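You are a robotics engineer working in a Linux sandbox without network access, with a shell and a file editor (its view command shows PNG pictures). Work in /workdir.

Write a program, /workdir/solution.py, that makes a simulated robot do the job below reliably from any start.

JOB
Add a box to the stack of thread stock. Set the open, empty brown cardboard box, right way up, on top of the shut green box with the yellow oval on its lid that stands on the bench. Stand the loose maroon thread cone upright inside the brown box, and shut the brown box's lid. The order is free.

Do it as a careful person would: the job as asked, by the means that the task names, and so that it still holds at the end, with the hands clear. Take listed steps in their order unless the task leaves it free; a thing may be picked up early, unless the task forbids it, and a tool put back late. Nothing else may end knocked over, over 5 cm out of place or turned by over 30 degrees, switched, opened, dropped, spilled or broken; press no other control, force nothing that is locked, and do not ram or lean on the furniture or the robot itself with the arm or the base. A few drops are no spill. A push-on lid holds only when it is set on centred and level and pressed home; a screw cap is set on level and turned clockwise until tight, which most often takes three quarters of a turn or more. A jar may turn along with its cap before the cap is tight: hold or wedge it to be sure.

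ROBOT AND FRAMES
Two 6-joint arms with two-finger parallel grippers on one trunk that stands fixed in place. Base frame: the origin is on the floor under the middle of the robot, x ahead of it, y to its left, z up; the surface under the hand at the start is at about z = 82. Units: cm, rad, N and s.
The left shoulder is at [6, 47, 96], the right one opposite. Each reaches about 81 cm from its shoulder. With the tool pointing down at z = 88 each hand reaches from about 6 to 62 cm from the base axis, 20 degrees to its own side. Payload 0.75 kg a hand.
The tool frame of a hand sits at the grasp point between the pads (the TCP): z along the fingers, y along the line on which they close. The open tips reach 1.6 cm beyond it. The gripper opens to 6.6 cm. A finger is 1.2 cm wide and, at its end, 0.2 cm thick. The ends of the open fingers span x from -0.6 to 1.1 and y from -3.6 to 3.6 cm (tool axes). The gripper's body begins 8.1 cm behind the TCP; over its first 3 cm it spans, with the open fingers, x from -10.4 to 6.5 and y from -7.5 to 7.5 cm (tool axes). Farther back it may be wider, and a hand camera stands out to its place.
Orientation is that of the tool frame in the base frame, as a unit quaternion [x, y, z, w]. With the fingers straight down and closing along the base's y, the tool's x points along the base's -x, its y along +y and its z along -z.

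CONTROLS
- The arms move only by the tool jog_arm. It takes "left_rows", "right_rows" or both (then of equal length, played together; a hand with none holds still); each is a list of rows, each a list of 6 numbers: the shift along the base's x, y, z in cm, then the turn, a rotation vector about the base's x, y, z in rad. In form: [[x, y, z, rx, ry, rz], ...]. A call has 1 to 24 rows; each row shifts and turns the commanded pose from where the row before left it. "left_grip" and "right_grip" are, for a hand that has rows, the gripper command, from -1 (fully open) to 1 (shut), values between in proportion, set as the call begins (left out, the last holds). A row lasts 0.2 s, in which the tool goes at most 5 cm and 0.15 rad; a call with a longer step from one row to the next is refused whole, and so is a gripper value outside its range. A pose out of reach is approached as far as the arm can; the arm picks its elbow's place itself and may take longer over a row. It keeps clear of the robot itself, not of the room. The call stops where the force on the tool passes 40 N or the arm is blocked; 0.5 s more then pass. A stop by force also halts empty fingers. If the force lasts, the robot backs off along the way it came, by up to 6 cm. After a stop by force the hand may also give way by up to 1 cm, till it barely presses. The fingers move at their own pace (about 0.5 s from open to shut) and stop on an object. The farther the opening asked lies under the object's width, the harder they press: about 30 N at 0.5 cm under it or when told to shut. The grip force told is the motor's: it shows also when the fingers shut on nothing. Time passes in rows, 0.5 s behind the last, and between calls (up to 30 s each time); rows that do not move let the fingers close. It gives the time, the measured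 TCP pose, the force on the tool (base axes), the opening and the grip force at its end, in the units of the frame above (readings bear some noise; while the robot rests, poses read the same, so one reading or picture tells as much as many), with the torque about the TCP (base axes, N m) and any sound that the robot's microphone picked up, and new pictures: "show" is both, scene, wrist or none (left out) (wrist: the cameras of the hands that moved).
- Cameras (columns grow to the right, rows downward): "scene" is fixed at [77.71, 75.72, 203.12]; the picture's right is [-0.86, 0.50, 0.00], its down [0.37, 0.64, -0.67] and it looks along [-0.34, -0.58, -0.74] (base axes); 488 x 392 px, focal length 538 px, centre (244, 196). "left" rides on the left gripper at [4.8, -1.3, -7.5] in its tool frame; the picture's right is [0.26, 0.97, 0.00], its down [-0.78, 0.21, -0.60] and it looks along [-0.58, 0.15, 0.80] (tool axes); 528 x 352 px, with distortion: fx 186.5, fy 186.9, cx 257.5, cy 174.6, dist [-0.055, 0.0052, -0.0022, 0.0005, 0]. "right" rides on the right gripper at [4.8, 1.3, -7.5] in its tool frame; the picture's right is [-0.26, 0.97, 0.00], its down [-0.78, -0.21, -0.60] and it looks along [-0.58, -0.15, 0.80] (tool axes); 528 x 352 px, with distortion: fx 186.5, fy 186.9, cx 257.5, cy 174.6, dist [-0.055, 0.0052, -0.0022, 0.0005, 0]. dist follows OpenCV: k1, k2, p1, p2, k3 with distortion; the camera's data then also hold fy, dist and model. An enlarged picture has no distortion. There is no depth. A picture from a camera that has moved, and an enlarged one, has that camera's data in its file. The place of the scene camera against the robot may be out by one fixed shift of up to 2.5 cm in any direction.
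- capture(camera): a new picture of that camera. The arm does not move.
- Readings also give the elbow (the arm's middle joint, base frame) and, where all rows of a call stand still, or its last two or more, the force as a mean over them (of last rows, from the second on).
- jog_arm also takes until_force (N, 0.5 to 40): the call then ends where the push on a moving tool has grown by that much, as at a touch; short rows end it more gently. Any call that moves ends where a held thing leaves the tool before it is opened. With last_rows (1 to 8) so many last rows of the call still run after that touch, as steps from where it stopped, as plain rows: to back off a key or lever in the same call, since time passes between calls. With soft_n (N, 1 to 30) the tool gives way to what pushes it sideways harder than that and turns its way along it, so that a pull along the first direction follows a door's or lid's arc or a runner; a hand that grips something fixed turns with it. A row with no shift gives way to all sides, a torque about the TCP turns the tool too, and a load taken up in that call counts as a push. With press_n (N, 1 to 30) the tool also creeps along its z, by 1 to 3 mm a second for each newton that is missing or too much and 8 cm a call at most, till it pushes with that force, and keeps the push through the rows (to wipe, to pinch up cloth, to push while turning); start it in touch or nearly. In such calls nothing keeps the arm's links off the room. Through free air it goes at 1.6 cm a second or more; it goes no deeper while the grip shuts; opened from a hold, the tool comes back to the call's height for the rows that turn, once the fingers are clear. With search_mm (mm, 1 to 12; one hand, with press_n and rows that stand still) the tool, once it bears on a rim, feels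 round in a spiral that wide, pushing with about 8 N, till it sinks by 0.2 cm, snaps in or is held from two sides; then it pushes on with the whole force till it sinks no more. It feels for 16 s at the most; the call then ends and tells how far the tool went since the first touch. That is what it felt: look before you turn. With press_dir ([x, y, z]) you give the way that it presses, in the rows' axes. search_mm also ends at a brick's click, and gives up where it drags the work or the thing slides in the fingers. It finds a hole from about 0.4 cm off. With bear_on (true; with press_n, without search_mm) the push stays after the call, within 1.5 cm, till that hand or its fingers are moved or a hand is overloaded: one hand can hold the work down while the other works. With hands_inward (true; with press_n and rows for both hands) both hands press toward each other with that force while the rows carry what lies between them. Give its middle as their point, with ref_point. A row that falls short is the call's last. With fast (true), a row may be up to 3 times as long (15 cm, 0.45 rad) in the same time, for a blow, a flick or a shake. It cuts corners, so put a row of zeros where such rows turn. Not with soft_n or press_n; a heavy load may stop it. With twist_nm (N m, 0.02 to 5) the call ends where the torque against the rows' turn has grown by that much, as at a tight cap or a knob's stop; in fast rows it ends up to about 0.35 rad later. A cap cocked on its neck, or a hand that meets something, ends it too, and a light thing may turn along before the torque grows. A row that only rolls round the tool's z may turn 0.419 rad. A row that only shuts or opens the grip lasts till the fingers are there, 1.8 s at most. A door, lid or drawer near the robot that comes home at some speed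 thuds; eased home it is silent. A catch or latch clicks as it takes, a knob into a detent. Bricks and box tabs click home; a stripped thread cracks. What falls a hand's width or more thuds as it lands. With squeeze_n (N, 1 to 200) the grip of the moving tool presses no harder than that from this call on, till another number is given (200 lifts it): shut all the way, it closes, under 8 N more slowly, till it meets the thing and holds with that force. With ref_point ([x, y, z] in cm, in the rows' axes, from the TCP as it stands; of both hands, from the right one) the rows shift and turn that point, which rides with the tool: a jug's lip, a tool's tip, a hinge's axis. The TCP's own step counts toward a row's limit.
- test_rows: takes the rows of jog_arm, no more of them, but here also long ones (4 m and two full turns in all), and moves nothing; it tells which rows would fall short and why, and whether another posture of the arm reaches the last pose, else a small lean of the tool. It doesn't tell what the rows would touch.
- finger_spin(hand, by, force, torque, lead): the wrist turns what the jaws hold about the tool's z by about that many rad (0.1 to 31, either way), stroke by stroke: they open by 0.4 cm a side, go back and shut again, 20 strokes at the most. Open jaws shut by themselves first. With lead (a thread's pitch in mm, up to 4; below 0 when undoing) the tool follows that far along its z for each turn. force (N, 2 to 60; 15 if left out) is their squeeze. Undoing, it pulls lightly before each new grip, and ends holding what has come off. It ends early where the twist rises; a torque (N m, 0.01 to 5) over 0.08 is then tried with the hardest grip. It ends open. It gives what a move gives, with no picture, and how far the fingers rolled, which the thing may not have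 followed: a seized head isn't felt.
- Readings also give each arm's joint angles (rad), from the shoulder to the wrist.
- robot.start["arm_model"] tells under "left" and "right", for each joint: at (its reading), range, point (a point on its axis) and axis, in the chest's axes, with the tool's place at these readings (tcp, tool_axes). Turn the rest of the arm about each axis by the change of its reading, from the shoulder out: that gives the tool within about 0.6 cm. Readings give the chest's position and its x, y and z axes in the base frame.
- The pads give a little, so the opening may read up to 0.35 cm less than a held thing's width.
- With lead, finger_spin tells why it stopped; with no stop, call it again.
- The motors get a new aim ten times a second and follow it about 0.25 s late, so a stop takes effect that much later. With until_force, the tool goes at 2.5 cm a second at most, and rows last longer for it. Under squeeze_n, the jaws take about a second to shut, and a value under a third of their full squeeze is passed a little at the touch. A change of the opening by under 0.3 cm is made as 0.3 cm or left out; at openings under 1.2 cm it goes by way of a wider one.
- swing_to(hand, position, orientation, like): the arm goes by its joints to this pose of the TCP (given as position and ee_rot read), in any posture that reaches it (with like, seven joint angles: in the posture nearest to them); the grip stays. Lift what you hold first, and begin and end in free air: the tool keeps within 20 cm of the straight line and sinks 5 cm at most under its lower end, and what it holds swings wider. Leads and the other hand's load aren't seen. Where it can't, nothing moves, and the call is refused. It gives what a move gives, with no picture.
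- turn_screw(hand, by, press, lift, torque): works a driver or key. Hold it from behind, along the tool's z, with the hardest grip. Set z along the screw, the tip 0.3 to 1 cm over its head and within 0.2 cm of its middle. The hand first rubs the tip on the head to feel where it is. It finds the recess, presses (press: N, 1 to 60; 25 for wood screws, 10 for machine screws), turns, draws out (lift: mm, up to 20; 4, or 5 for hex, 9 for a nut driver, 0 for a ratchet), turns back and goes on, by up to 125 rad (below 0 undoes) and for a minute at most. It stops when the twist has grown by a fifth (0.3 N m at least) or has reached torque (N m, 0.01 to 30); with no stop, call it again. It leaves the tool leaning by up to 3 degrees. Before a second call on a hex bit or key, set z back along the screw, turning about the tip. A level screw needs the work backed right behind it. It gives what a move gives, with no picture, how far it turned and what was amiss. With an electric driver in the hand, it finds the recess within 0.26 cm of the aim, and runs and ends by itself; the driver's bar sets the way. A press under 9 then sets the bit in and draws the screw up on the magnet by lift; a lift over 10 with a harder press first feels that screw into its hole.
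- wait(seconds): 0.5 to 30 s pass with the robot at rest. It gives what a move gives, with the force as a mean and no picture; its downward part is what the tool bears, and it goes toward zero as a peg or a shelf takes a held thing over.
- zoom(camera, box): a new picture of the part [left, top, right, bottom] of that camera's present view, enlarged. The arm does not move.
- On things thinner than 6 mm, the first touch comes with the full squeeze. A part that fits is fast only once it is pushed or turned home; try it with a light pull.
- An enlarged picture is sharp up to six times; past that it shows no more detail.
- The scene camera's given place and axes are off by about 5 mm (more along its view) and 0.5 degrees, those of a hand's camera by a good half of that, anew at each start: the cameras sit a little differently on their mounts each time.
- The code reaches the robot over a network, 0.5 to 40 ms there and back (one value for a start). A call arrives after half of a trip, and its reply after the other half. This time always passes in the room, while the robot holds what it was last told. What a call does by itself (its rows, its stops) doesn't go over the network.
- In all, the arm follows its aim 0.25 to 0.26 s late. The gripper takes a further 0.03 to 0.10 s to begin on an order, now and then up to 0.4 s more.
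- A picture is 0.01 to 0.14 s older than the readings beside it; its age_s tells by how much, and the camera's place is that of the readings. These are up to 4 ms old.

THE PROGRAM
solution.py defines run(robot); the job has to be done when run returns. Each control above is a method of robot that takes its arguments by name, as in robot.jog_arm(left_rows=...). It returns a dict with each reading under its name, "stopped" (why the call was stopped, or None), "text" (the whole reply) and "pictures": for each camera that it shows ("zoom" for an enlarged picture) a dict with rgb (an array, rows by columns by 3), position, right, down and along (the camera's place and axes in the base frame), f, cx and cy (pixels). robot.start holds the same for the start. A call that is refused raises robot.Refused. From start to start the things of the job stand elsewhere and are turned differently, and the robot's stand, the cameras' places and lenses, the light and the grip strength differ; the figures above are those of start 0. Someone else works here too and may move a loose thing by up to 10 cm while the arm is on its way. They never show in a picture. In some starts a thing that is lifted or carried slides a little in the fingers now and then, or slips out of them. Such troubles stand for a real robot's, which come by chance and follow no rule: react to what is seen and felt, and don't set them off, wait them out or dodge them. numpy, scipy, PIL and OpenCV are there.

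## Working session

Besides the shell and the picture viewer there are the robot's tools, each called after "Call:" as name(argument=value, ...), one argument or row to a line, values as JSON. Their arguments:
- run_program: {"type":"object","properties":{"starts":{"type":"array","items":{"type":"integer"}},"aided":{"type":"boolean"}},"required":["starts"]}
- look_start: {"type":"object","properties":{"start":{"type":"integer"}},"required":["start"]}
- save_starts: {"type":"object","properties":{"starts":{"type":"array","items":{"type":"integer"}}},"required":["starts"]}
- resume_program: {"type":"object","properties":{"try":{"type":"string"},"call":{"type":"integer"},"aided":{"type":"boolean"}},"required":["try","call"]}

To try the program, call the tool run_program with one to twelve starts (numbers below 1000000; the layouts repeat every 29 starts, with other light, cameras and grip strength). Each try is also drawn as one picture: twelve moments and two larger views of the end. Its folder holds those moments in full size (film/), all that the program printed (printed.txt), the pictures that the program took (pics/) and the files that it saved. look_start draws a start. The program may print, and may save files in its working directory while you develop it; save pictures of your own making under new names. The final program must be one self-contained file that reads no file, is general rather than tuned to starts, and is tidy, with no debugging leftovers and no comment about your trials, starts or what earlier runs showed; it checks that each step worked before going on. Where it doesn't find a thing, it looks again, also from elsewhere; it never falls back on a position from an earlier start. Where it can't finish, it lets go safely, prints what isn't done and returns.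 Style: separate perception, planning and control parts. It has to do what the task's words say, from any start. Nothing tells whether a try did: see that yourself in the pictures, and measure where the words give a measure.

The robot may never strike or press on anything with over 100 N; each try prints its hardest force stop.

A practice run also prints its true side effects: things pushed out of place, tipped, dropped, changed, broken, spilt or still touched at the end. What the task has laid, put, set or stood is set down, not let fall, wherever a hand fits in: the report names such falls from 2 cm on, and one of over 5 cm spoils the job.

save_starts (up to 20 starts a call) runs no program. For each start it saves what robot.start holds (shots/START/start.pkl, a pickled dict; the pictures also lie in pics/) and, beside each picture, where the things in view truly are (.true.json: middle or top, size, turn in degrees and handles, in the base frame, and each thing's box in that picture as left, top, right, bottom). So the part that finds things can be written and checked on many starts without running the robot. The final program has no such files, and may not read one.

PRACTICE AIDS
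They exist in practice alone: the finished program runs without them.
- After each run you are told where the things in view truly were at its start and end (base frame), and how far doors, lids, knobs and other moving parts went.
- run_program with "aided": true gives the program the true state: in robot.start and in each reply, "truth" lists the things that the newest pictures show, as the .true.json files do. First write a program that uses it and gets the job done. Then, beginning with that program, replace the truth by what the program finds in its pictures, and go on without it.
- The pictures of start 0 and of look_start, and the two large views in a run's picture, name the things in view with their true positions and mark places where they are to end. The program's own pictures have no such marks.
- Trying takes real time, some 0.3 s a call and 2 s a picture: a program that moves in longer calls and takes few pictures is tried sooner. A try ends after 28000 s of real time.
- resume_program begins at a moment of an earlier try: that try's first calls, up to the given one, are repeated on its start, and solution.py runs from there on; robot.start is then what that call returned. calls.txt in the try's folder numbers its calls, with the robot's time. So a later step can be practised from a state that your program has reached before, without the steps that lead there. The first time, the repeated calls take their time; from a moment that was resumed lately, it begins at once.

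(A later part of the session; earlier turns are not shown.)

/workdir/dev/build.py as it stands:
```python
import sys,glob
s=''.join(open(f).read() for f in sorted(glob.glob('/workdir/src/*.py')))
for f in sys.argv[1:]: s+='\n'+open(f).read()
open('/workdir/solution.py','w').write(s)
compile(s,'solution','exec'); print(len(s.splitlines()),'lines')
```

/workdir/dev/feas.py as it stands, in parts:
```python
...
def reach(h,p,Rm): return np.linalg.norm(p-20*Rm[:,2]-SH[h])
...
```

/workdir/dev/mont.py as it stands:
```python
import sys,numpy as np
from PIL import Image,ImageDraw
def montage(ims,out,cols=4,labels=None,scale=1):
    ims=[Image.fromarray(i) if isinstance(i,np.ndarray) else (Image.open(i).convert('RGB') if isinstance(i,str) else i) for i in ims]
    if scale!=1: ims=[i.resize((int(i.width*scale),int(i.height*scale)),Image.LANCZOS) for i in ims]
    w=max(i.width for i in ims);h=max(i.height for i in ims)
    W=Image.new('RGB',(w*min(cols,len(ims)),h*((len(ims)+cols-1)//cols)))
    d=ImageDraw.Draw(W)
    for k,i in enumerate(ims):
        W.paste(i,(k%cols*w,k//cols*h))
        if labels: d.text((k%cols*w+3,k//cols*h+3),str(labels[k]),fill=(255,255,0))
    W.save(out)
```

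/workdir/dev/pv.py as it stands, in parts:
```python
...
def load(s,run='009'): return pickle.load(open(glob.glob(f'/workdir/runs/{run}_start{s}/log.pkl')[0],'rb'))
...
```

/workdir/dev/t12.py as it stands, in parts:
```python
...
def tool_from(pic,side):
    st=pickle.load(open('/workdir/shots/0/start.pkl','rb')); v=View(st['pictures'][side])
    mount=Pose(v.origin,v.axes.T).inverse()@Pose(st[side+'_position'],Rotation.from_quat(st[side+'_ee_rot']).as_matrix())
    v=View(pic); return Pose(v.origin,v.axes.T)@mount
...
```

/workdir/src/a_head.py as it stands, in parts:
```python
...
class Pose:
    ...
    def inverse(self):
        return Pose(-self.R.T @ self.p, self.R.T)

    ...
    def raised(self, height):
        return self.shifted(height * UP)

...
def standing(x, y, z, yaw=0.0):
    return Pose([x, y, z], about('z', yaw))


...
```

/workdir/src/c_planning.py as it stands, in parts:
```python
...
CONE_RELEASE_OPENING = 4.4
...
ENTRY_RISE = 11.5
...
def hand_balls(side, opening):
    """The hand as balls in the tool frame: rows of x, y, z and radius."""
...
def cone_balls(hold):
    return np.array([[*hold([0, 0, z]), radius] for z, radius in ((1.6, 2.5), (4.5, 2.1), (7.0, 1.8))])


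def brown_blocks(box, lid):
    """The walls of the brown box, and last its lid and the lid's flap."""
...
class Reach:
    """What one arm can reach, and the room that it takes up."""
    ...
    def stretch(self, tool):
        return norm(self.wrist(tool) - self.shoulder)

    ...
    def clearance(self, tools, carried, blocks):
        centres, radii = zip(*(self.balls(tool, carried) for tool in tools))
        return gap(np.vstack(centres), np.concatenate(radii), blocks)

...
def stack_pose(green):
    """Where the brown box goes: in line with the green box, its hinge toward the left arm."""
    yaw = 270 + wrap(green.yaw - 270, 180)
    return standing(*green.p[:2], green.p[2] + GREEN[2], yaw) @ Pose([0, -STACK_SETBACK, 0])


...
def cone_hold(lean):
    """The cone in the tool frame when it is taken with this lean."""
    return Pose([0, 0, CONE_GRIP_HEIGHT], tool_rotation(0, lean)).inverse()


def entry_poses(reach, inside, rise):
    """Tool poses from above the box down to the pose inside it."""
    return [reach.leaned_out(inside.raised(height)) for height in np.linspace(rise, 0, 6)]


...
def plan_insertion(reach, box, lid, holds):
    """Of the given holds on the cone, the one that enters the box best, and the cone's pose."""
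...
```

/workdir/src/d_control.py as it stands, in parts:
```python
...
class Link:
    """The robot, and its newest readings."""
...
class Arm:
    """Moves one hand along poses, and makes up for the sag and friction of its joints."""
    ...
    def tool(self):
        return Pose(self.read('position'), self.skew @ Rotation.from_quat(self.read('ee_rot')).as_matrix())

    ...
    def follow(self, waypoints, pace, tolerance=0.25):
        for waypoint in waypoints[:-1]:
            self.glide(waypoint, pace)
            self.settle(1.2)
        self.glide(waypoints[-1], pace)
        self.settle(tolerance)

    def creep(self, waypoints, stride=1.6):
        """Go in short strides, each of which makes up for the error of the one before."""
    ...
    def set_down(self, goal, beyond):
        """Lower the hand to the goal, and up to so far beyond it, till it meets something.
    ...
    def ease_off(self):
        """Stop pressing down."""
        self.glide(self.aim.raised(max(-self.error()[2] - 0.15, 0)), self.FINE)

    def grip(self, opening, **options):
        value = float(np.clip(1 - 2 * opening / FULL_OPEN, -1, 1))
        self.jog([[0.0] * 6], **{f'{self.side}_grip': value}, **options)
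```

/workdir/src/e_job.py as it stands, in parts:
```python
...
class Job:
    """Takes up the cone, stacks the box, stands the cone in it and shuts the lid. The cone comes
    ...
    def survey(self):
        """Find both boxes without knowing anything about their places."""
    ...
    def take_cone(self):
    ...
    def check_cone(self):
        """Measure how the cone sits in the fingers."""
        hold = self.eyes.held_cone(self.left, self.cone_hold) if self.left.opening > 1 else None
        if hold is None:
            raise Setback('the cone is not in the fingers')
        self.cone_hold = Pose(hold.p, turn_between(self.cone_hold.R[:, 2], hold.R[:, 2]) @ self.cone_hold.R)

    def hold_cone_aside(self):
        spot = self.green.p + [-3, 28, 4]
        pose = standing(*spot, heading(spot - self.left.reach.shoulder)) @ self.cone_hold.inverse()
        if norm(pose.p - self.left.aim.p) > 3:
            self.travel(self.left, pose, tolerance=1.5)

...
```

View /workdir/pics/z.png

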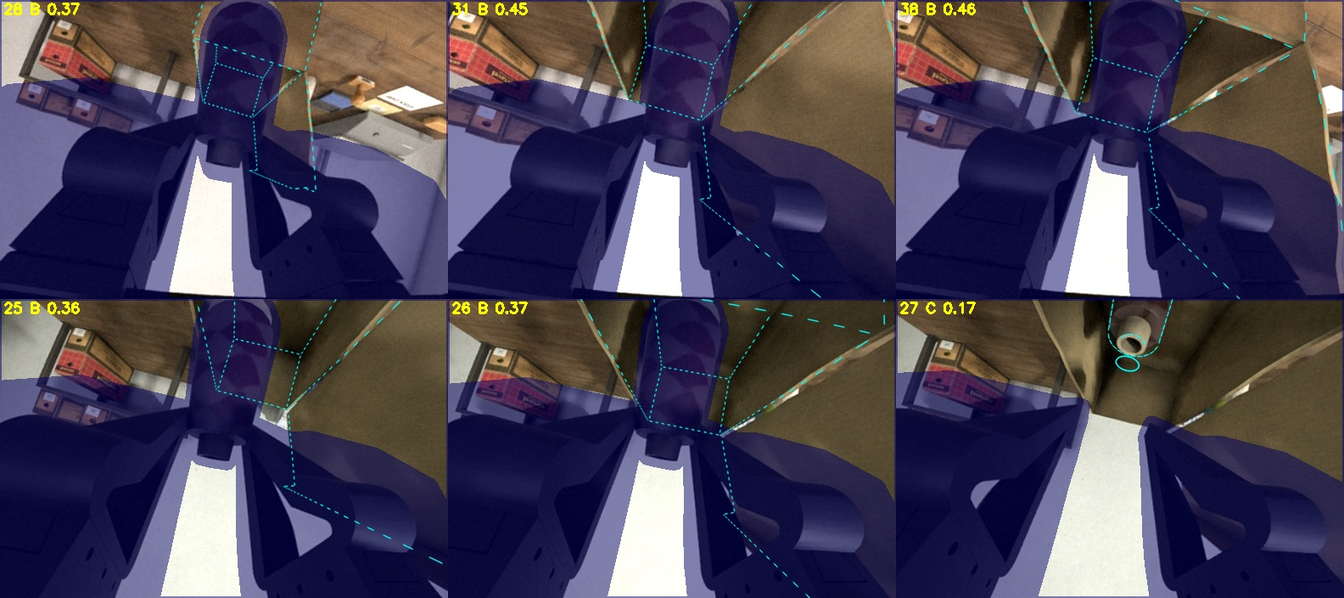

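```bash
cd /workdir && grep -B3 -A1 "left the tool" runs/014_start12/jogs.txt | cut -c1-200; echo; for s in 12 23 2 5; do echo == $s; grep -v "fit\|->.*err\|grip .*-1.00\|creep" runs/014_start$s/trace.txt | head -42 | cut -c1-150 | grep -v "grip right -0.27 -> 4...$" | head -24; done
```

```text
25 30s left 1 [48.6 26.4 88.9] [-0.6  1.   6.6] 3.58  B/G[ 22.7   2.9 -11.8] y-53 t0 C/B[-30.9 -32.   -0.4] t2 L110
26 30s left 2 [48.2 26.6 89. ] [-8.2  4.5 -5.7] 3.58  B/G[ 22.7   2.9 -11.8] y-53 t0 C/B[-30.7 -32.5  -0.3] t2 L110
27 31s left 2 [48.4 26.4 90.8] [ -1.3   0.  -10.6] 3.58  B/G[ 22.7   2.9 -11.8] y-53 t0 C/B[-30.7 -32.2   1.5] t2 L110
29 34s left 6 [49.  26.  99.3] [-0.7  0.9  1.2] 0.59 stopped in row 5 (left hand): the held thing left the tool; the commanded pose is now the measured one B/G[ 22.7   2.9 -11.8] y-53 t0 C/B[-30.8 -32
30 35s left 1 [49.  26.  99.3] [-1.   0.6  0.1] 4.39  B/G[ 22.7   2.9 -11.8] y-53 t0 C/B[-30.8 -32.1  -0.4] t0 L110
--
57 64s left 1 [45.5 32.  89. ] [ 4.4 -1.3  6.6] 3.55  B/G[ 22.7   2.9 -11.8] y-53 t0 C/B[-31.7 -38.6  -0.4] t0 L110
58 65s left 2 [44.9 32.2 89.1] [-3.4  0.9 -6.8] 3.55  B/G[ 22.7   2.9 -11.8] y-53 t0 C/B[-31.3 -39.1  -0.3] t4 L110
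59 66s left 2 [45.1 32.3 91.1] [ -0.4   0.  -10.5] 3.55  B/G[ 22.7   2.9 -11.8] y-53 t0 C/B[-31.5 -39.    1.6] t4 L110
61 68s left 6 [45.7 32.  98.1] [-3.1 -0.1 -2. ] 0.0 stopped in row 4 (left hand): the held thing left the tool; the commanded pose is now the measured one B/G[ 22.7   2.9 -11.8] y-53 t0 C/B[-31.9 -38.
62 69s left 1 [45.7 32.  98.1] [-3.  -0.6 -1.1] 4.37  B/G[ 22.7   2.9 -11.8] y-53 t0 C/B[-31.9 -38.5  -0.4] t0 L110

== 12
  0 survey B/G[ 22.7   2.9 -11.8] y-53 t0 C/B[-30.7 -32.   -0.4] t0 L110 maxtilt 0
  8 take_cone B/G[ 22.7   2.9 -11.8] y-53 t0 C/B[-30.7 -32.   -0.4] t0 L110 maxtilt 0
 12   plan spot [ 1.5 -2. ] turn 30 lean 15
 25   grip left 1.00 -> 3.58 | B/G[ 22.7   2.9 -11.8] y-53 t0 C/B[-30.7 -32.   -0.4] t0 L110 => B/G[ 22.7   2.9 -11.8] y-53 t0 C/B[-30.9 -32.   -0.4] 
 28   check_cone grip point [-0.  -0.1  7. ] lean 12
 29   STOPPED stopped in row 5 (left hand): the held thing left the tool; the commanded pose is now the measured one
 29 recover B/G[ 22.7   2.9 -11.8] y-53 t0 C/B[-30.8 -32.1  -0.4] t0 L110 maxtilt 0
 30   grip left -0.33 -> 4.39
 37 take_cone B/G[ 22.7   2.9 -11.8] y-53 t0 C/B[-30.8 -32.1  -0.4] t0 L110 maxtilt 0
 40   plan spot [ 1.5 -2. ] turn 30 lean 15
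 57   grip left 1.00 -> 3.55 | B/G[ 22.7   2.9 -11.8] y-53 t0 C/B[-31.6 -38.5  -0.4] t0 L110 => B/G[ 22.7   2.9 -11.8] y-53 t0 C/B[-31.7 -38.6  -0.4] 
 60   check_cone grip point [ 0.2 -0.1  7.4] lean 10
 61   STOPPED stopped in row 4 (left hand): the held thing left the tool; the commanded pose is now the measured one
 61 recover B/G[ 22.7   2.9 -11.8] y-53 t0 C/B[-31.9 -38.5  -0.4] t0 L110 maxtilt 0
 62   grip left -0.33 -> 4.37
 67 take_cone B/G[ 22.7   2.9 -11.8] y-53 t0 C/B[-31.9 -38.5  -0.4] t0 L110 maxtilt 0
 71   plan spot [ 1.5 -2. ] turn 30 lean 15
 84   grip left 1.00 -> 3.6 | B/G[ 22.7   2.9 -11.8] y-53 t0 C/B[-31.9 -38.5  -0.4] t0 L110 => B/G[ 22.7   2.9 -11.8] y-53 t0 C/B[-31.9 -38.5  -0.4] t
 87   check_cone grip point [-0.1 -0.2  7. ] lean 13
 91   refresh lid 110 off [23.3  3.   0. ] yaw -53
 91 take_box B/G[ 22.7   2.9 -11.8] y-53 t0 C/B[-26.9 -44.3   4.7] t2 L110 maxtilt 0
106   grip right 1.00 -> 0.2
106 put_box B/G[ 22.7   2.9 -11.8] y-53 t0 C/B[-26.7 -44.5   4.7] t2 L110 maxtilt 0
120   set_down True at -0.2 stretch 51.8 lean 34
== 23
  0 survey B/G[ 29.6   5.9 -11.8] y-143 t0 C/B[ 39.5 -30.4  -0.4] t0 L110 maxtilt 0
  6 take_cone B/G[ 29.6   5.9 -11.8] y-143 t0 C/B[ 39.5 -30.4  -0.4] t0 L110 maxtilt 0
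 10   plan spot [-0.5 -6. ] turn 90 lean 45
 23   grip left 1.00 -> 3.08 | B/G[ 29.6   5.9 -11.8] y-143 t0 C/B[ 39.5 -30.4  -0.4] t0 L110 => B/G[ 29.6   5.9 -11.8] y-143 t0 C/B[ 39.4 -30.7  -0.3
 26   check_cone grip point [ 0.2 -0.4  6.7] lean 44
 32   refresh lid 110 off [29.7  5.8  0. ] yaw 36
 32 take_box B/G[ 29.6   5.9 -11.8] y-143 t0 C/B[ 51.8 -26.5   2.6] t4 L110 maxtilt 0
 49   grip right 1.00 -> 0.21 | B/G[ 29.6   5.9 -11.8] y-143 t0 C/B[ 51.8 -26.4   2.3] t4 L110 => B/G[ 30.2   6.  -11. ] y-146 t7 C/B[ 53.6 -23.9   1.
 49 put_box B/G[ 30.2   6.  -11. ] y-146 t7 C/B[ 53.6 -23.9   1.5] t4 L111 maxtilt 7
 63   set_down True at -0.5 stretch 43.4 lean 10
 65   grip right -0.27 -> 4.21 | B/G[ 29.5   0.8 -11.2] y-112 t5 C/B[ 26.  -51.1   1.6] t4 L111 => B/G[ 29.6   1.  -11.8] y-112 t0 C/B[ 26.2 -51.1   2
 72   refresh lid 110 off [29.8  1.   0. ] yaw 68
 72 take_box B/G[ 29.6   1.  -11.8] y-112 t0 C/B[ 26.2 -51.1   2.2] t4 L112 maxtilt 7
 90   grip right 1.00 -> 0.21 | B/G[ 29.6   1.  -11.8] y-112 t0 C/B[ 26.2 -51.1   2.1] t4 L112 => B/G[ 29.7   0.9 -11.7] y-112 t0 C/B[ 26.2 -51.2   2.
 90 put_box B/G[ 29.7   0.9 -11.7] y-112 t0 C/B[ 26.2 -51.2   2. ] t4 L112 maxtilt 0
106   set_down True at -0.3 stretch 51.5 lean 43
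117   set_down True at -0.2 stretch 51.9 lean 45
129   refresh lid 110 off [-0.1 -2.2 11.8] yaw 1
129 put_cone B/G[-0.2 -2.2 -0. ] y1 t0 C/B[-27.4  -1.5  -9.8] t4 L112 maxtilt 7
130   check_cone grip point [ 0.4 -0.6  6.9] lean 42
130   plan spot [-0.5 -6. ] turn 90 lean 42
137   check_cone grip point [ 0.9 -0.3  7.2] lean 43
146   STOPPED stopped in row 2 (left hand): the force on the tool passed its limit at 40 N (the readings are from after the stop); the commanded pose 
146 SETBACK the left arm stopped: stopped in row 2 (left hand): the force on the tool passed its limit at 40 N (the readings are from after the stop);
== 2
  0 survey B/G[ 32.1  11.5 -11.8] y-143 t0 C/B[ 49.9 -12.3  -0.4] t0 L110 maxtilt 0
  7 take_cone B/G[ 32.1  11.5 -11.8] y-143 t0 C/B[ 49.9 -12.3  -0.4] t0 L110 maxtilt 0
 11   plan spot [ 0.5 -6. ] turn 90 lean 25
 24   grip left 1.00 -> 3.42 | B/G[ 32.1  11.5 -11.8] y-143 t0 C/B[ 49.9 -12.3  -0.4] t0 L110 => B/G[ 32.1  11.5 -11.8] y-143 t0 C/B[ 49.9 -12.3  -0.4
 27   check_cone grip point [ 0.1 -0.1  7.1] lean 24
 32   refresh lid 110 off [32.8 11.6  0. ] yaw 36
 32 take_box B/G[ 32.1  11.5 -11.8] y-143 t0 C/B[ 57.4 -24.1   3.7] t1 L110 maxtilt 0
 39   grip right -0.27 -> 4.21 | B/G[ 32.1  11.5 -11.8] y-143 t0 C/B[ 57.5 -24.1   3.5] t2 L110 => B/G[ 32.1  11.5 -11.8] y-143 t0 C/B[ 57.5 -24.1   3
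 47   grip right 1.00 -> 0.18 | B/G[ 32.1  11.5 -11.8] y-143 t0 C/B[ 57.6 -24.    3.3] t2 L110 => B/G[ 31.8  11.3 -11.7] y-143 t1 C/B[ 57.2 -23.9   3.
 47 put_box B/G[ 31.8  11.3 -11.7] y-143 t1 C/B[ 57.2 -23.9   3.2] t2 L110 maxtilt 1
 60   set_down True at 0.1 stretch 41.1 lean 26
 62   grip right -0.27 -> 4.18 | B/G[ 28.3  -0.3 -11.7] y-109 t0 C/B[ 22.  -52.4   3.1] t2 L110 => B/G[ 28.3  -0.3 -11.8] y-109 t0 C/B[ 21.9 -52.3   3
 70   refresh lid 110 off [28.9 -0.3  0. ] yaw 71
 70 take_box B/G[ 28.3  -0.3 -11.8] y-109 t0 C/B[ 22.  -52.3   3.2] t2 L111 maxtilt 3
 85   grip right 1.00 -> 0.18 | B/G[ 28.3  -0.3 -11.8] y-109 t0 C/B[ 22.1 -52.4   3.1] t2 L111 => B/G[ 28.3  -0.2 -11.8] y-108 t0 C/B[ 21.2 -52.7   3.
 85 put_box B/G[ 28.3  -0.2 -11.8] y-108 t0 C/B[ 21.2 -52.7   3.1] t2 L111 maxtilt 0
100   set_down True at 1.0 stretch 51.7 lean 52
103   grip right -0.27 -> 4.18 | B/G[ 0.4 -2.7  0.2] y1 t1 C/B[-28.8  -0.9  -8.9] t2 L111 => B/G[ 0.4 -2.7 -0. ] y1 t0 C/B[-28.8  -0.9  -8.7] t2 L111
111   refresh lid 110 off [ 0.3 -2.8 11.8] yaw 0
111 put_cone B/G[ 0.4 -2.7 -0. ] y1 t0 C/B[-28.8  -0.9  -8.8] t1 L111 maxtilt 5
112   check_cone grip point [-0.  -0.1  7.2] lean 24
112   plan spot [ 2. -2.] turn 30 lean 24
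123   check_cone grip point [ 0.3 -0.2  7.1] lean 24
139   set_down True at 0.1 stretch 56.6 lean 26
== 5
  0 survey B/G[ 26.5   5.8 -11.8] y-136 t0 C/B[ 27.7 -28.2  -0.4] t0 L110 maxtilt 0
  7 take_cone B/G[ 26.5   5.8 -11.8] y-136 t0 C/B[ 27.7 -28.2  -0.4] t0 L110 maxtilt 0
 14   plan spot [ 1.5 -2. ] turn 30 lean 15
 29   grip left 1.00 -> 3.58 | B/G[ 26.5   5.8 -11.8] y-136 t0 C/B[ 27.7 -28.2  -0.4] t0 L110 => B/G[ 26.5   5.8 -11.8] y-136 t0 C/B[ 27.7 -28.4  -0.4
 32   check_cone grip point [-0.2 -0.4  7.2] lean 16
 36   refresh lid 110 off [26.7  6.1  0. ] yaw 44
 36 take_box B/G[ 26.5   5.8 -11.8] y-136 t0 C/B[ 45.4 -30.6   5.1] t2 L110 maxtilt 0
 43   grip right -0.27 -> 4.2
 51   grip right 1.00 -> 0.18 | B/G[ 26.5   5.8 -11.8] y-136 t0 C/B[ 45.5 -30.6   5.2] t2 L110 => B/G[ 26.3   5.7 -11.8] y-136 t0 C/B[ 45.3 -30.5   5.
 51 put_box B/G[ 26.3   5.7 -11.8] y-136 t0 C/B[ 45.3 -30.5   5.2] t2 L110 maxtilt 0
 62   set_down True at 1.1 stretch 42.7 lean 16
 64   grip right -0.27 -> 4.18 | B/G[ 28.4   0.1 -11.7] y-107 t0 C/B[ 20.1 -52.3   5.2] t2 L110 => B/G[ 28.4   0.1 -11.8] y-107 t0 C/B[ 20.1 -52.3   5
 71   refresh lid 110 off [28.7  0.4  0. ] yaw 72
 71 take_box B/G[ 28.4   0.1 -11.8] y-107 t0 C/B[ 20.  -52.3   5.4] t2 L110 maxtilt 2
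 87   grip right 1.00 -> 0.18 | B/G[ 28.4   0.1 -11.8] y-107 t0 C/B[ 20.  -52.3   5.5] t3 L110 => B/G[ 28.5   0.1 -11.8] y-107 t0 C/B[ 20.  -52.4   5.
 87 put_box B/G[ 28.5   0.1 -11.8] y-107 t0 C/B[ 20.  -52.4   5.5] t3 L110 maxtilt 0
103   set_down True at 1.1 stretch 52.4 lean 56
106   grip right -0.27 -> 4.18 | B/G[ 0.5 -2.8  0.1] y0 t1 C/B[-28.   -0.9  -6.3] t3 L110 => B/G[ 0.5 -2.8 -0. ] y0 t0 C/B[-28.   -0.9  -6.2] t3 L110
114   refresh lid 110 off [ 0.6 -2.8 11.8] yaw 0
114 put_cone B/G[ 0.5 -2.8 -0. ] y0 t0 C/B[-28.   -0.9  -6.1] t3 L110 maxtilt 6
115   check_cone grip point [-0.1 -0.4  7.2] lean 16
115   plan spot [ 1.5 -2. ] turn 30 lean 16
123   check_cone grip point [-0.  -0.5  7.1] lean 15
140   set_down True at 0.2 stretch 52.6 lean 17
```

```bash
cd /workdir/dev && cat > t14.py <<'EOF'
from pv import *
import pv
st=pickle.load(open('/workdir/shots/0/start.pkl','rb')); reach=Reach('left',st)
def room(box,lid,hold,cone):
    poses=entry_poses(reach,cone@hold.inverse(),ENTRY_RISE); b=np.vstack([hand_balls('left',CONE_RELEASE_OPENING),cone_balls(hold)]); bl=brown_blocks(box,lid)
    return reach.clearance(poses,b,bl[:4]),reach.clearance(poses,b,bl[4:]),reach.stretch(poses[-1])
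from multiprocessing import Pool
def f(a):
    G,h,lid=a
    pv.CONE_GRIP_HEIGHT=h
    box=stack_pose(standing(*G,82,-90)); holds=[cone_hold(l) for l in range(5,61,5)]
    r=plan_insertion(reach,box,lid,holds)
    if r is None: return 'none'.ljust(44)
    q=box.inverse()@r[1]
    return 'l%2d t%3.0f (%4.1f,%2.0f) wall %4.1f lid %4.1f s%.1f'%(5+5*holds.index(r[0]),q.yaw,*q.p[:2],*room(box,lid,*r))
with Pool(8) as p:
  for G in((50,0),(50,5),(45,0),(40,0),(50,10),(45,5),(40,5)):
    for h in(7.1,5.8):
        print(G,h,' | '.join(p.map(f,[(G,h,l) for l in(110,120,130)])),flush=True)
EOF
nproc; time python t14.py
```

```text
2
(50, 0) 7.1 l60 t 90 ( 0.5,-4) wall  0.3 lid  0.4 s53.9 | l55 t 80 ( 1.5,-5) wall  0.3 lid  0.3 s52.8 | l35 t 60 ( 2.0,-4) wall  0.6 lid  0.7 s55.7
(50, 0) 5.8 l50 t 90 (-0.5,-6) wall  0.3 lid  0.8 s53.5 | l50 t 90 (-0.5,-6) wall  0.3 lid  0.8 s53.5 | l50 t 90 (-0.5,-6) wall  0.3 lid  0.8 s53.5
(50, 5) 7.1 l25 t 90 ( 0.5,-6) wall  0.6 lid  0.6 s55.6 | l25 t 80 ( 1.0,-3) wall  0.9 lid  1.0 s56.5 | l25 t 90 ( 0.0,-4) wall  1.1 lid  1.3 s56.2
(50, 5) 5.8 l50 t 90 ( 0.5,-6) wall  0.3 lid  1.3 s50.0 | l25 t 90 ( 0.5,-6) wall  0.6 lid  0.8 s55.1 | l25 t 90 ( 0.0,-3) wall  0.8 lid  0.8 s56.2
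(45, 0) 7.1 l55 t100 (-1.0,-5) wall  0.3 lid  0.9 s53.9 | l30 t 80 ( 1.0,-3) wall  0.7 lid  0.6 s56.7 | l35 t 90 ( 0.0,-3) wall  0.8 lid  0.9 s56.3
(45, 0) 5.8 l50 t 90 (-0.5,-6) wall  0.3 lid  0.8 s51.8 | l30 t 90 ( 0.5,-6) wall  0.5 lid  0.8 s56.0 | l25 t 90 (-0.5,-6) wall  0.6 lid  0.7 s56.0
(40, 0) 7.1 l15 t 30 ( 1.5,-3) wall  1.0 lid  1.2 s56.7 | l20 t 30 ( 1.5,-2) wall  1.2 lid  1.1 s55.5 | l15 t 20 ( 1.0,-2) wall  1.4 lid  1.5 s56.9
(40, 0) 5.8 l20 t 40 ( 2.0,-4) wall  0.3 lid  0.4 s54.5 | l20 t 30 ( 2.0,-2) wall  0.9 lid  0.8 s55.3 | l15 t 20 ( 1.5,-2) wall  1.1 lid  1.1 s56.8
(50, 10) 7.1 l10 t 30 ( 1.0,-3) wall  1.3 lid  1.4 s56.6 | l10 t 20 ( 1.0,-3) wall  1.5 lid  1.8 s56.8 | l 5 t 90 ( 0.0,-5) wall  1.6 lid  1.7 s56.7
(50, 10) 5.8 l15 t 20 ( 2.0,-3) wall  0.8 lid  0.8 s55.4 | l20 t 30 ( 2.0,-2) wall  0.9 lid  1.0 s54.1 | l10 t 20 ( 1.0,-2) wall  1.4 lid  1.4 s57.0
(45, 5) 7.1 l10 t 30 ( 1.0,-3) wall  1.3 lid  1.4 s56.9 | l10 t 90 ( 0.0,-5) wall  1.4 lid  1.3 s56.4 | l10 t 10 ( 0.5,-3) wall  1.9 lid  1.6 s56.9
(45, 5) 5.8 l15 t 30 ( 1.5,-3) wall  0.7 lid  0.7 s55.0 | l20 t 30 ( 2.0,-2) wall  0.9 lid  1.0 s54.2 | l10 t 20 ( 1.0,-2) wall  1.4 lid  1.3 s56.7
(40, 5) 7.1 l 5 t 30 ( 1.0,-3) wall  1.5 lid  1.8 s55.9 | l 5 t 20 ( 0.5,-3) wall  1.8 lid  1.8 s55.6 | l 5 t 10 ( 0.5,-3) wall  2.1 lid  2.4 s55.7
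(40, 5) 5.8 l10 t 20 ( 1.5,-3) wall  1.1 lid  1.1 s54.1 | l10 t 20 ( 1.5,-2) wall  1.5 lid  1.5 s54.7 | l 5 t 10 ( 1.0,-2) wall  1.7 lid  2.0 s56.0
real	0m49.837s
user	1m36.360s
sys	0m0.153s
```

```bash
cd /workdir && cat > dev/x3.py <<'EOF'
CONE_GRIP_HEIGHT=4.5
def _step(self):
    if self.box is None: self.survey()
    elif self.cone_hold is None: self.take_cone()
    else:
        self.hold_cone_aside(); self.check_cone()
        for dz in (6,6,-6,-6):
            self.left.follow([self.left.aim.raised(dz)],Arm.CARRY,1); self.check_cone()
        return False
    return True
Job.step=_step
EOF
python dev/build.py dev/x3.py dev/trace.py
```

```text
1659 lines
```

Call:
run_program(
  starts=[12,3],
  aided=true,
)

```text
start 12: the program ran to its end; ended at 42 s after 41 calls; force stops 0; side effects: rack box cone is still touched; picture: runs/015_start12/film.png
truly, at the start (base frame, cm): old empty box middle [42.9, -17.7, 86.8], turned -143.0 degrees; top of the Tajuleem box of red thread top [40.0, 5.0, 93.8], turned -90.0 degrees; thread cone middle [48.2, 26.3, 86.4], turned 142.0 degrees; heap box top [42.9, -17.7, 82.3], turned -143.0 degrees; lid middle [49.4, -12.8, 98.0], turned to 110.0 degrees (shut 0.0, open 130.0); rubber stamp middle [51.0, 38.0, 85.9], turned -90.0 degrees; index card middle [50.5, 53.5, 82.1], turned -90.0 degrees; lid middle [40.0, 4.4, 93.6], turned to -0.0 degrees (shut 0.0, open 130.0); fresh shade label middle [59.5, 53.5, 82.2], turned -90.0 degrees; label backing card middle [59.5, 53.5, 82.1], turned -180.0 degrees; shop scale tare button middle [64.6, 61.0, 88.4], slid to -0.0 (shut 0.0, open 0.2); thread cone middle [59.0, 27.0, 87.4], turned 20.0 degrees; nail brush middle [52.0, 69.0, 83.7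], turned -90.0 degrees; ink pad middle [66.0, 41.0, 82.8], turned -90.0 degrees; Tajuleem box of red thread middle [40.0, 5.0, 87.7], turned -90.0 degrees; thread cone middle [67.0, 28.0, 87.4], turned 70.0 degrees
truly, at the end (base frame, cm): old empty box middle [42.9, -17.7, 86.8], turned -143.0 degrees; top of the Tajuleem box of red thread top [40.0, 5.0, 93.8], turned -90.0 degrees; thread cone middle [37.0, 34.0, 90.6], turned 146.0 degrees; heap box top [42.9, -17.7, 82.3], turned -143.0 degrees; lid middle [49.4, -12.8, 98.0], turned to 110.0 degrees (shut 0.0, open 130.0); rubber stamp middle [51.0, 38.0, 85.9], turned -90.0 degrees; thread cone middle [59.0, 27.0, 87.4], turned 20.0 degrees; index card middle [50.5, 53.5, 82.1], turned -90.0 degrees; ink pad middle [66.0, 41.0, 82.8], turned -90.0 degrees; Tajuleem box of red thread middle [40.0, 5.0, 87.7], turned -90.0 degrees; lid middle [40.0, 4.4, 93.6], turned to -0.0 degrees (shut 0.0, open 130.0); thread cone middle [67.0, 28.0, 87.4], turned 70.0 degrees; fresh shade label middle [59.5, 53.5, 82.2], turned -90.0 degrees; label backing card middle [59.5, 53.5, 82.1], turned -180.0 degrees; thread cone middle [67.0, 20.0, 87.4], turned -80.0 degrees; thread cone middle [74.0, 29.5, 87.4], turned 170.0 degrees
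truly, parts that move: lid turns from 0 (shut) to 130 (open) degrees: 110 at the start, 110 to 110 on the way, 110 at the end; lid turns from 0 (shut) to 130 (open) degrees: -0 at the start, -0 to -0 on the way, -0 at the end; shop scale tare button slides from 0 (shut) to 2 (open) mm: -0 at the start, -0 to -0 on the way, -0 at the end; lid turns from 0 (shut) to 130 (open) degrees: 110 at the start, 110 to 110 on the way, 110 at the end; sample drawer slides from 0 (shut) to 320 (open) mm: 0 at the start, 0 to 0 on the way, 0 at the end
Not done: the brown box is not stacked on the green box; the cone does not stand in the brown box; the lid is not shut.

start 3: the program ran to its end; ended at 51 s after 42 calls; force stops 0; side effects: rack box cone is still touched; picture: runs/015_start3/film.png
truly, at the start (base frame, cm): old empty box middle [60.0, -13.1, 86.8], turned -130.0 degrees; top of the Tajuleem box of red thread top [45.0, 15.0, 93.8], turned -90.0 degrees; thread cone middle [46.7, 25.8, 86.4], turned 41.0 degrees; lid middle [65.2, -6.8, 98.0], turned to 110.0 degrees (shut 0.0, open 130.0); lid middle [45.0, 14.4, 93.6], turned to -0.0 degrees (shut 0.0, open 130.0); Tajuleem box of red thread middle [45.0, 15.0, 87.7], turned -90.0 degrees
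truly, at the end (base frame, cm): old empty box middle [60.0, -13.1, 86.8], turned -130.0 degrees; top of the Tajuleem box of red thread top [45.0, 15.0, 93.8], turned -90.0 degrees; thread cone middle [42.2, 42.9, 90.5], turned 126.0 degrees; lid middle [65.2, -6.8, 98.0], turned to 110.0 degrees (shut 0.0, open 130.0); rubber stamp middle [56.0, 48.0, 85.9], turned -90.0 degrees; thread cone middle [64.0, 37.0, 87.4], turned 20.0 degrees; index card middle [55.5, 63.5, 82.1], turned -90.0 degrees; Tajuleem box of red thread middle [45.0, 15.0, 87.7], turned -90.0 degrees; lid middle [45.0, 14.4, 93.6], turned to -0.0 degrees (shut 0.0, open 130.0); ink pad middle [71.0, 51.0, 82.8], turned -90.0 degrees; thread cone middle [72.0, 38.0, 87.4], turned 70.0 degrees; fresh shade label middle [64.5, 63.5, 82.2], turned -90.0 degrees; label backing card middle [64.5, 63.5, 82.1], turned -180.0 degrees; thread cone middle [72.0, 30.0, 87.4], turned -80.0 degrees; thread cone middle [79.0, 39.5, 87.4], turned 170.0 degrees; thread cone middle [79.5, 31.0, 87.4], turned 120.0 degrees
truly, parts that move: lid turns from 0 (shut) to 130 (open) degrees: 110 at the start, 110 to 110 on the way, 110 at the end; lid turns from 0 (shut) to 130 (open) degrees: -0 at the start, -0 to -0 on the way, -0 at the end; lid turns from 0 (shut) to 130 (open) degrees: 110 at the start, 110 to 110 on the way, 110 at the end; shop scale tare button slides from 0 (shut) to 2 (open) mm: -0 at the start, -0 to -0 on the way, -0 at the end
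Not done: the brown box is not stacked on the green box; the cone does not stand in the brown box; the lid is not shut.
```

```bash
cd /workdir && for s in 12 3; do echo == $s; grep "check_cone\|STOPP\|SOUND\|grip left 1" runs/015_start$s/trace.txt | cut -c1-120; done
```

```text
== 12
 26   grip left 1.00 -> 4.03
 29   check_cone grip point [-0.3 -0.3  4.5] lean 10
 32   check_cone grip point [-0.4 -0.3  4.6] lean 11
 34   check_cone grip point [-0.4 -0.3  4.6] lean 11
 36   check_cone grip point [-0.3 -0.3  4.6] lean 10
 39   check_cone grip point [-0.3 -0.3  4.6] lean 10
 41   check_cone grip point [-0.4 -0.3  4.6] lean 10
== 3
 24   grip left 1.00 -> 4.1 | B/G[ 28.1  15.  -11.8] y-40 t0 C/B[-21.3 -35.2  -0.4] t0 L110 => B/G[ 28.1  15.  -11.8] y-
 27   check_cone grip point [-0.1 -0.   4.4] lean 10
 32   check_cone grip point [ 0.2 -0.2  4.2] lean 9
 35   check_cone grip point [-0.1 -0.1  4.8] lean 10
 37   check_cone grip point [-0.2 -0.1  4.9] lean 10
 40   check_cone grip point [-0.1 -0.1  4.9] lean 10
 42   check_cone grip point [-0.1 -0.1  4.8] lean 10
```

```bash
cd /workdir && sed -n 22,31p runs/014_start12/calls.txt | cut -c1-200; cat > dev/x4.py <<'EOF'
def run(robot):
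    np.set_printoptions(precision=1,suppress=True)
    a=Arm(Link(robot),'left')
    def C(): return [(np.array(t['centre']),t['tilt']) for t in a.link.readings.get('truth',[]) if t['name']=='thread cone' and max(t['size'])<9]
    home=a.aim
    for dz,sq in VARIANTS:
        a.creep([home.raised(dz)],.6); a.grip(0,squeeze_n=sq); w=a.opening; z0=a.tool.p[2]
        try:
            a.creep([a.aim.raised(3)]); a.follow([a.aim.raised(9)],Arm.CARRY,1); a.follow([a.aim.raised(-9)],Arm.CARRY,1)
            a.set_down(home.raised(dz),1); a.ease_off()
            print(dz,sq,'held',w,a.opening,'tcp %.1f -> %.1f'%(z0-82,a.tool.p[2]-82))
            a.grip(6.6)
        except Setback as e:
            print(dz,sq,'LOST at',a.tool.p[2]-z0,w,'tcp %.1f'%(z0-82)); a.grip(6.6)
VARIANTS=[(0,18),(0,18),(0,18),(0,40),(0.5,18),(0.5,40),(1,18),(-.7,18),(-1.3,18)]
EOF
python dev/build.py dev/x4.py
```

```text
22 26.1 s capture
23 26.9 s jog_arm
24 27.6 s jog_arm
25 29.6 s jog_arm
26 30.5 s jog_arm
27 31.4 s jog_arm
28 31.4 s capture
29 33.6 s jog_arm
30 34.6 s jog_arm
31 35.7 s jog_arm
1544 lines
```

Call:
resume_program(
  try="014_start12",
  call=24,
  aided=true,
)

```text
start 12: the program ran to its end; ended at 187 s after 160 calls; force stops 0; side effects: rack box cone tipped; picture: runs/016_start12/film.png
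truly, at the start (base frame, cm): old empty box middle [42.9, -17.7, 86.8], turned -143.0 degrees; top of the Tajuleem box of red thread top [40.0, 5.0, 93.8], turned -90.0 degrees; thread cone middle [48.2, 26.3, 86.4], turned 142.0 degrees; heap box top [42.9, -17.7, 82.3], turned -143.0 degrees; lid middle [49.4, -12.8, 98.0], turned to 110.0 degrees (shut 0.0, open 130.0); rubber stamp middle [51.0, 38.0, 85.9], turned -90.0 degrees; index card middle [50.5, 53.5, 82.1], turned -90.0 degrees; lid middle [40.0, 4.4, 93.6], turned to -0.0 degrees (shut 0.0, open 130.0); fresh shade label middle [59.5, 53.5, 82.2], turned -90.0 degrees; label backing card middle [59.5, 53.5, 82.1], turned -180.0 degrees; shop scale tare button middle [64.6, 61.0, 88.4], slid to -0.0 (shut 0.0, open 0.2); thread cone middle [59.0, 27.0, 87.4], turned 20.0 degrees; nail brush middle [52.0, 69.0, 83.7], turned -90.0 degrees; ink pad middle [66.0, 41.0, 82.8], turned -90.0 degrees; Tajuleem box of red thread middle [40.0, 5.0, 87.7], turned -90.0 degrees; thread cone middle [67.0, 28.0, 87.4], turned 70.0 degrees
truly, at the end (base frame, cm): old empty box middle [42.9, -17.7, 86.8], turned -143.0 degrees; top of the Tajuleem box of red thread top [40.0, 5.0, 93.8], turned -90.0 degrees; thread cone middle [43.7, 30.9, 83.9], turned 28.0 degrees; heap box top [42.9, -17.7, 82.3], turned -143.0 degrees; lid middle [49.4, -12.8, 98.0], turned to 110.0 degrees (shut 0.0, open 130.0); thread cone middle [59.0, 27.0, 87.4], turned 20.0 degrees; rubber stamp middle [51.0, 38.0, 85.9], turned -90.0 degrees; thread cone middle [67.0, 28.0, 87.4], turned 70.0 degrees; thread cone middle [67.0, 20.0, 87.4], turned -80.0 degrees; ink pad middle [66.0, 41.0, 82.8], turned -90.0 degrees; Tajuleem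 box of red thread middle [40.0, 5.0, 87.7], turned -90.0 degrees; lid middle [40.0, 4.4, 93.6], turned to -0.0 degrees (shut 0.0, open 130.0); thread cone middle [74.0, 29.5, 87.4], turned 170.0 degrees; thread cone middle [74.5, 21.0, 87.4], turned 120.0 degrees; index card middle [50.5, 53.5, 82.1], turned -90.0 degrees; fresh shade label middle [59.5, 53.5, 82.2], turned -90.0 degrees
truly, parts that move: lid turns from 0 (shut) to 130 (open) degrees: 110 at the start, 110 to 110 on the way, 110 at the end; lid turns from 0 (shut) to 130 (open) degrees: -0 at the start, -0 to -0 on the way, -0 at the end; shop scale tare button slides from 0 (shut) to 2 (open) mm: -0 at the start, -0 to -0 on the way, -0 at the end; lid turns from 0 (shut) to 130 (open) degrees: 110 at the start, 110 to 110 on the way, 110 at the end; sample drawer slides from 0 (shut) to 320 (open) mm: 0 at the start, 0 to 0 on the way, 0 at the end
0 18 LOST at 10.36 3.58 tcp 6.9
0 18 LOST at 9.379999999999995 3.58 tcp 6.9
0 18 held 3.6 3.6 tcp 6.8 -> 6.7
0 40 LOST at 3.819999999999993 3.58 tcp 6.7
0.5 18 held 0.0 0.0 tcp 7.2 -> 5.7
0.5 40 held 0.0 0.0 tcp 6.8 -> 5.8
1 18 held 0.0 0.0 tcp 8.1 -> 6.5
-0.7 18 held 0.0 0.0 tcp 6.3 -> 4.6
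-1.3 18 held 0.0 0.0 tcp 4.8 -> 4.0
```

```bash
cd /workdir && sed -i 's/^VARIANTS=.*/VARIANTS=[(-1.1,18)]*4+[(-1.1,40),(-.5,18),(-.5,18),(0,9),(0,9),(0,18),(0,18),(.5,18),(.5,9)]/' dev/x4.py && python dev/build.py dev/x4.py
```

```text
1544 lines
```

Call:
resume_program(
  try="014_start12",
  call=24,
)

```text
start 12: the program crashed; ended at 128 s after 96 calls; force stops 0; side effects: none; picture: runs/017_start12/film.png
truly, at the start (base frame, cm): old empty box middle [42.9, -17.7, 86.8], turned -143.0 degrees; top of the Tajuleem box of red thread top [40.0, 5.0, 93.8], turned -90.0 degrees; thread cone middle [48.2, 26.3, 86.4], turned 142.0 degrees; heap box top [42.9, -17.7, 82.3], turned -143.0 degrees; lid middle [49.4, -12.8, 98.0], turned to 110.0 degrees (shut 0.0, open 130.0); rubber stamp middle [51.0, 38.0, 85.9], turned -90.0 degrees; index card middle [50.5, 53.5, 82.1], turned -90.0 degrees; lid middle [40.0, 4.4, 93.6], turned to -0.0 degrees (shut 0.0, open 130.0); fresh shade label middle [59.5, 53.5, 82.2], turned -90.0 degrees; label backing card middle [59.5, 53.5, 82.1], turned -180.0 degrees; shop scale tare button middle [64.6, 61.0, 88.4], slid to -0.0 (shut 0.0, open 0.2); thread cone middle [59.0, 27.0, 87.4], turned 20.0 degrees; nail brush middle [52.0, 69.0, 83.7], turned -90.0 degrees; ink pad middle [66.0, 41.0, 82.8], turned -90.0 degrees; Tajuleem box of red thread middle [40.0, 5.0, 87.7], turned -90.0 degrees; thread cone middle [67.0, 28.0, 87.4], turned 70.0 degrees
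truly, at the end (base frame, cm): old empty box middle [42.9, -17.7, 86.8], turned -143.0 degrees; top of the Tajuleem box of red thread top [40.0, 5.0, 93.8], turned -90.0 degrees; thread cone middle [50.5, 25.2, 86.4], turned 170.0 degrees; heap box top [42.9, -17.7, 82.3], turned -143.0 degrees; lid middle [49.4, -12.8, 98.0], turned to 110.0 degrees (shut 0.0, open 130.0); thread cone middle [59.0, 27.0, 87.4], turned 20.0 degrees; rubber stamp middle [51.0, 38.0, 85.9], turned -90.0 degrees; thread cone middle [67.0, 28.0, 87.4], turned 70.0 degrees; thread cone middle [67.0, 20.0, 87.4], turned -80.0 degrees; ink pad middle [66.0, 41.0, 82.8], turned -90.0 degrees; Tajuleem box of red thread middle [40.0, 5.0, 87.7], turned -90.0 degrees; lid middle [40.0, 4.4, 93.6], turned to -0.0 degrees (shut 0.0, open 130.0); thread cone middle [74.0, 29.5, 87.4], turned 170.0 degrees; thread cone middle [74.5, 21.0, 87.4], turned 120.0 degrees; index card middle [50.5, 53.5, 82.1], turned -90.0 degrees; fresh shade label middle [59.5, 53.5, 82.2], turned -90.0 degrees
truly, parts that move: lid turns from 0 (shut) to 130 (open) degrees: 110 at the start, 110 to 110 on the way, 110 at the end; lid turns from 0 (shut) to 130 (open) degrees: -0 at the start, -0 to -0 on the way, -0 at the end; shop scale tare button slides from 0 (shut) to 2 (open) mm: -0 at the start, -0 to -0 on the way, -0 at the end
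-1.1 18 held 3.78 3.8 tcp 5.8 -> 5.7
-1.1 18 held 3.8 3.8 tcp 5.7 -> 5.6
-1.1 18 held 3.8 3.64 tcp 5.5 -> 6.4
-1.1 18 held 3.74 3.64 tcp 5.8 -> 6.4
-1.1 40 held 3.65 3.65 tcp 6.1 -> 6.1
-0.5 18 held 3.65 3.64 tcp 6.0 -> 6.0
Traceback (most recent call last):
  File "solution.py", line 1536, in run
    a.creep([home.raised(dz)],.6); a.grip(0,squeeze_n=sq); w=a.opening; z0=a.tool.p[2]
                                   ~~~~~~^^^^^^^^^^^^^^^^
  File "solution.py", line 1116, in grip
    self.jog([[0.0] * 6], **{f'{self.side}_grip': value}, **options)
    ~~~~~~~~^^^^^^^^^^^^^^^^^^^^^^^^^^^^^^^^^^^^^^^^^^^^^^^^^^^^^^^^
  File "solution.py", line 1045, in jog
    raise Setback(f'the {self.side} arm stopped: {stopped}')
<run_path>.Setback: the left arm stopped: stopped in row 1 (left hand): the held thing left the tool; the commanded pose is now the measured one
```

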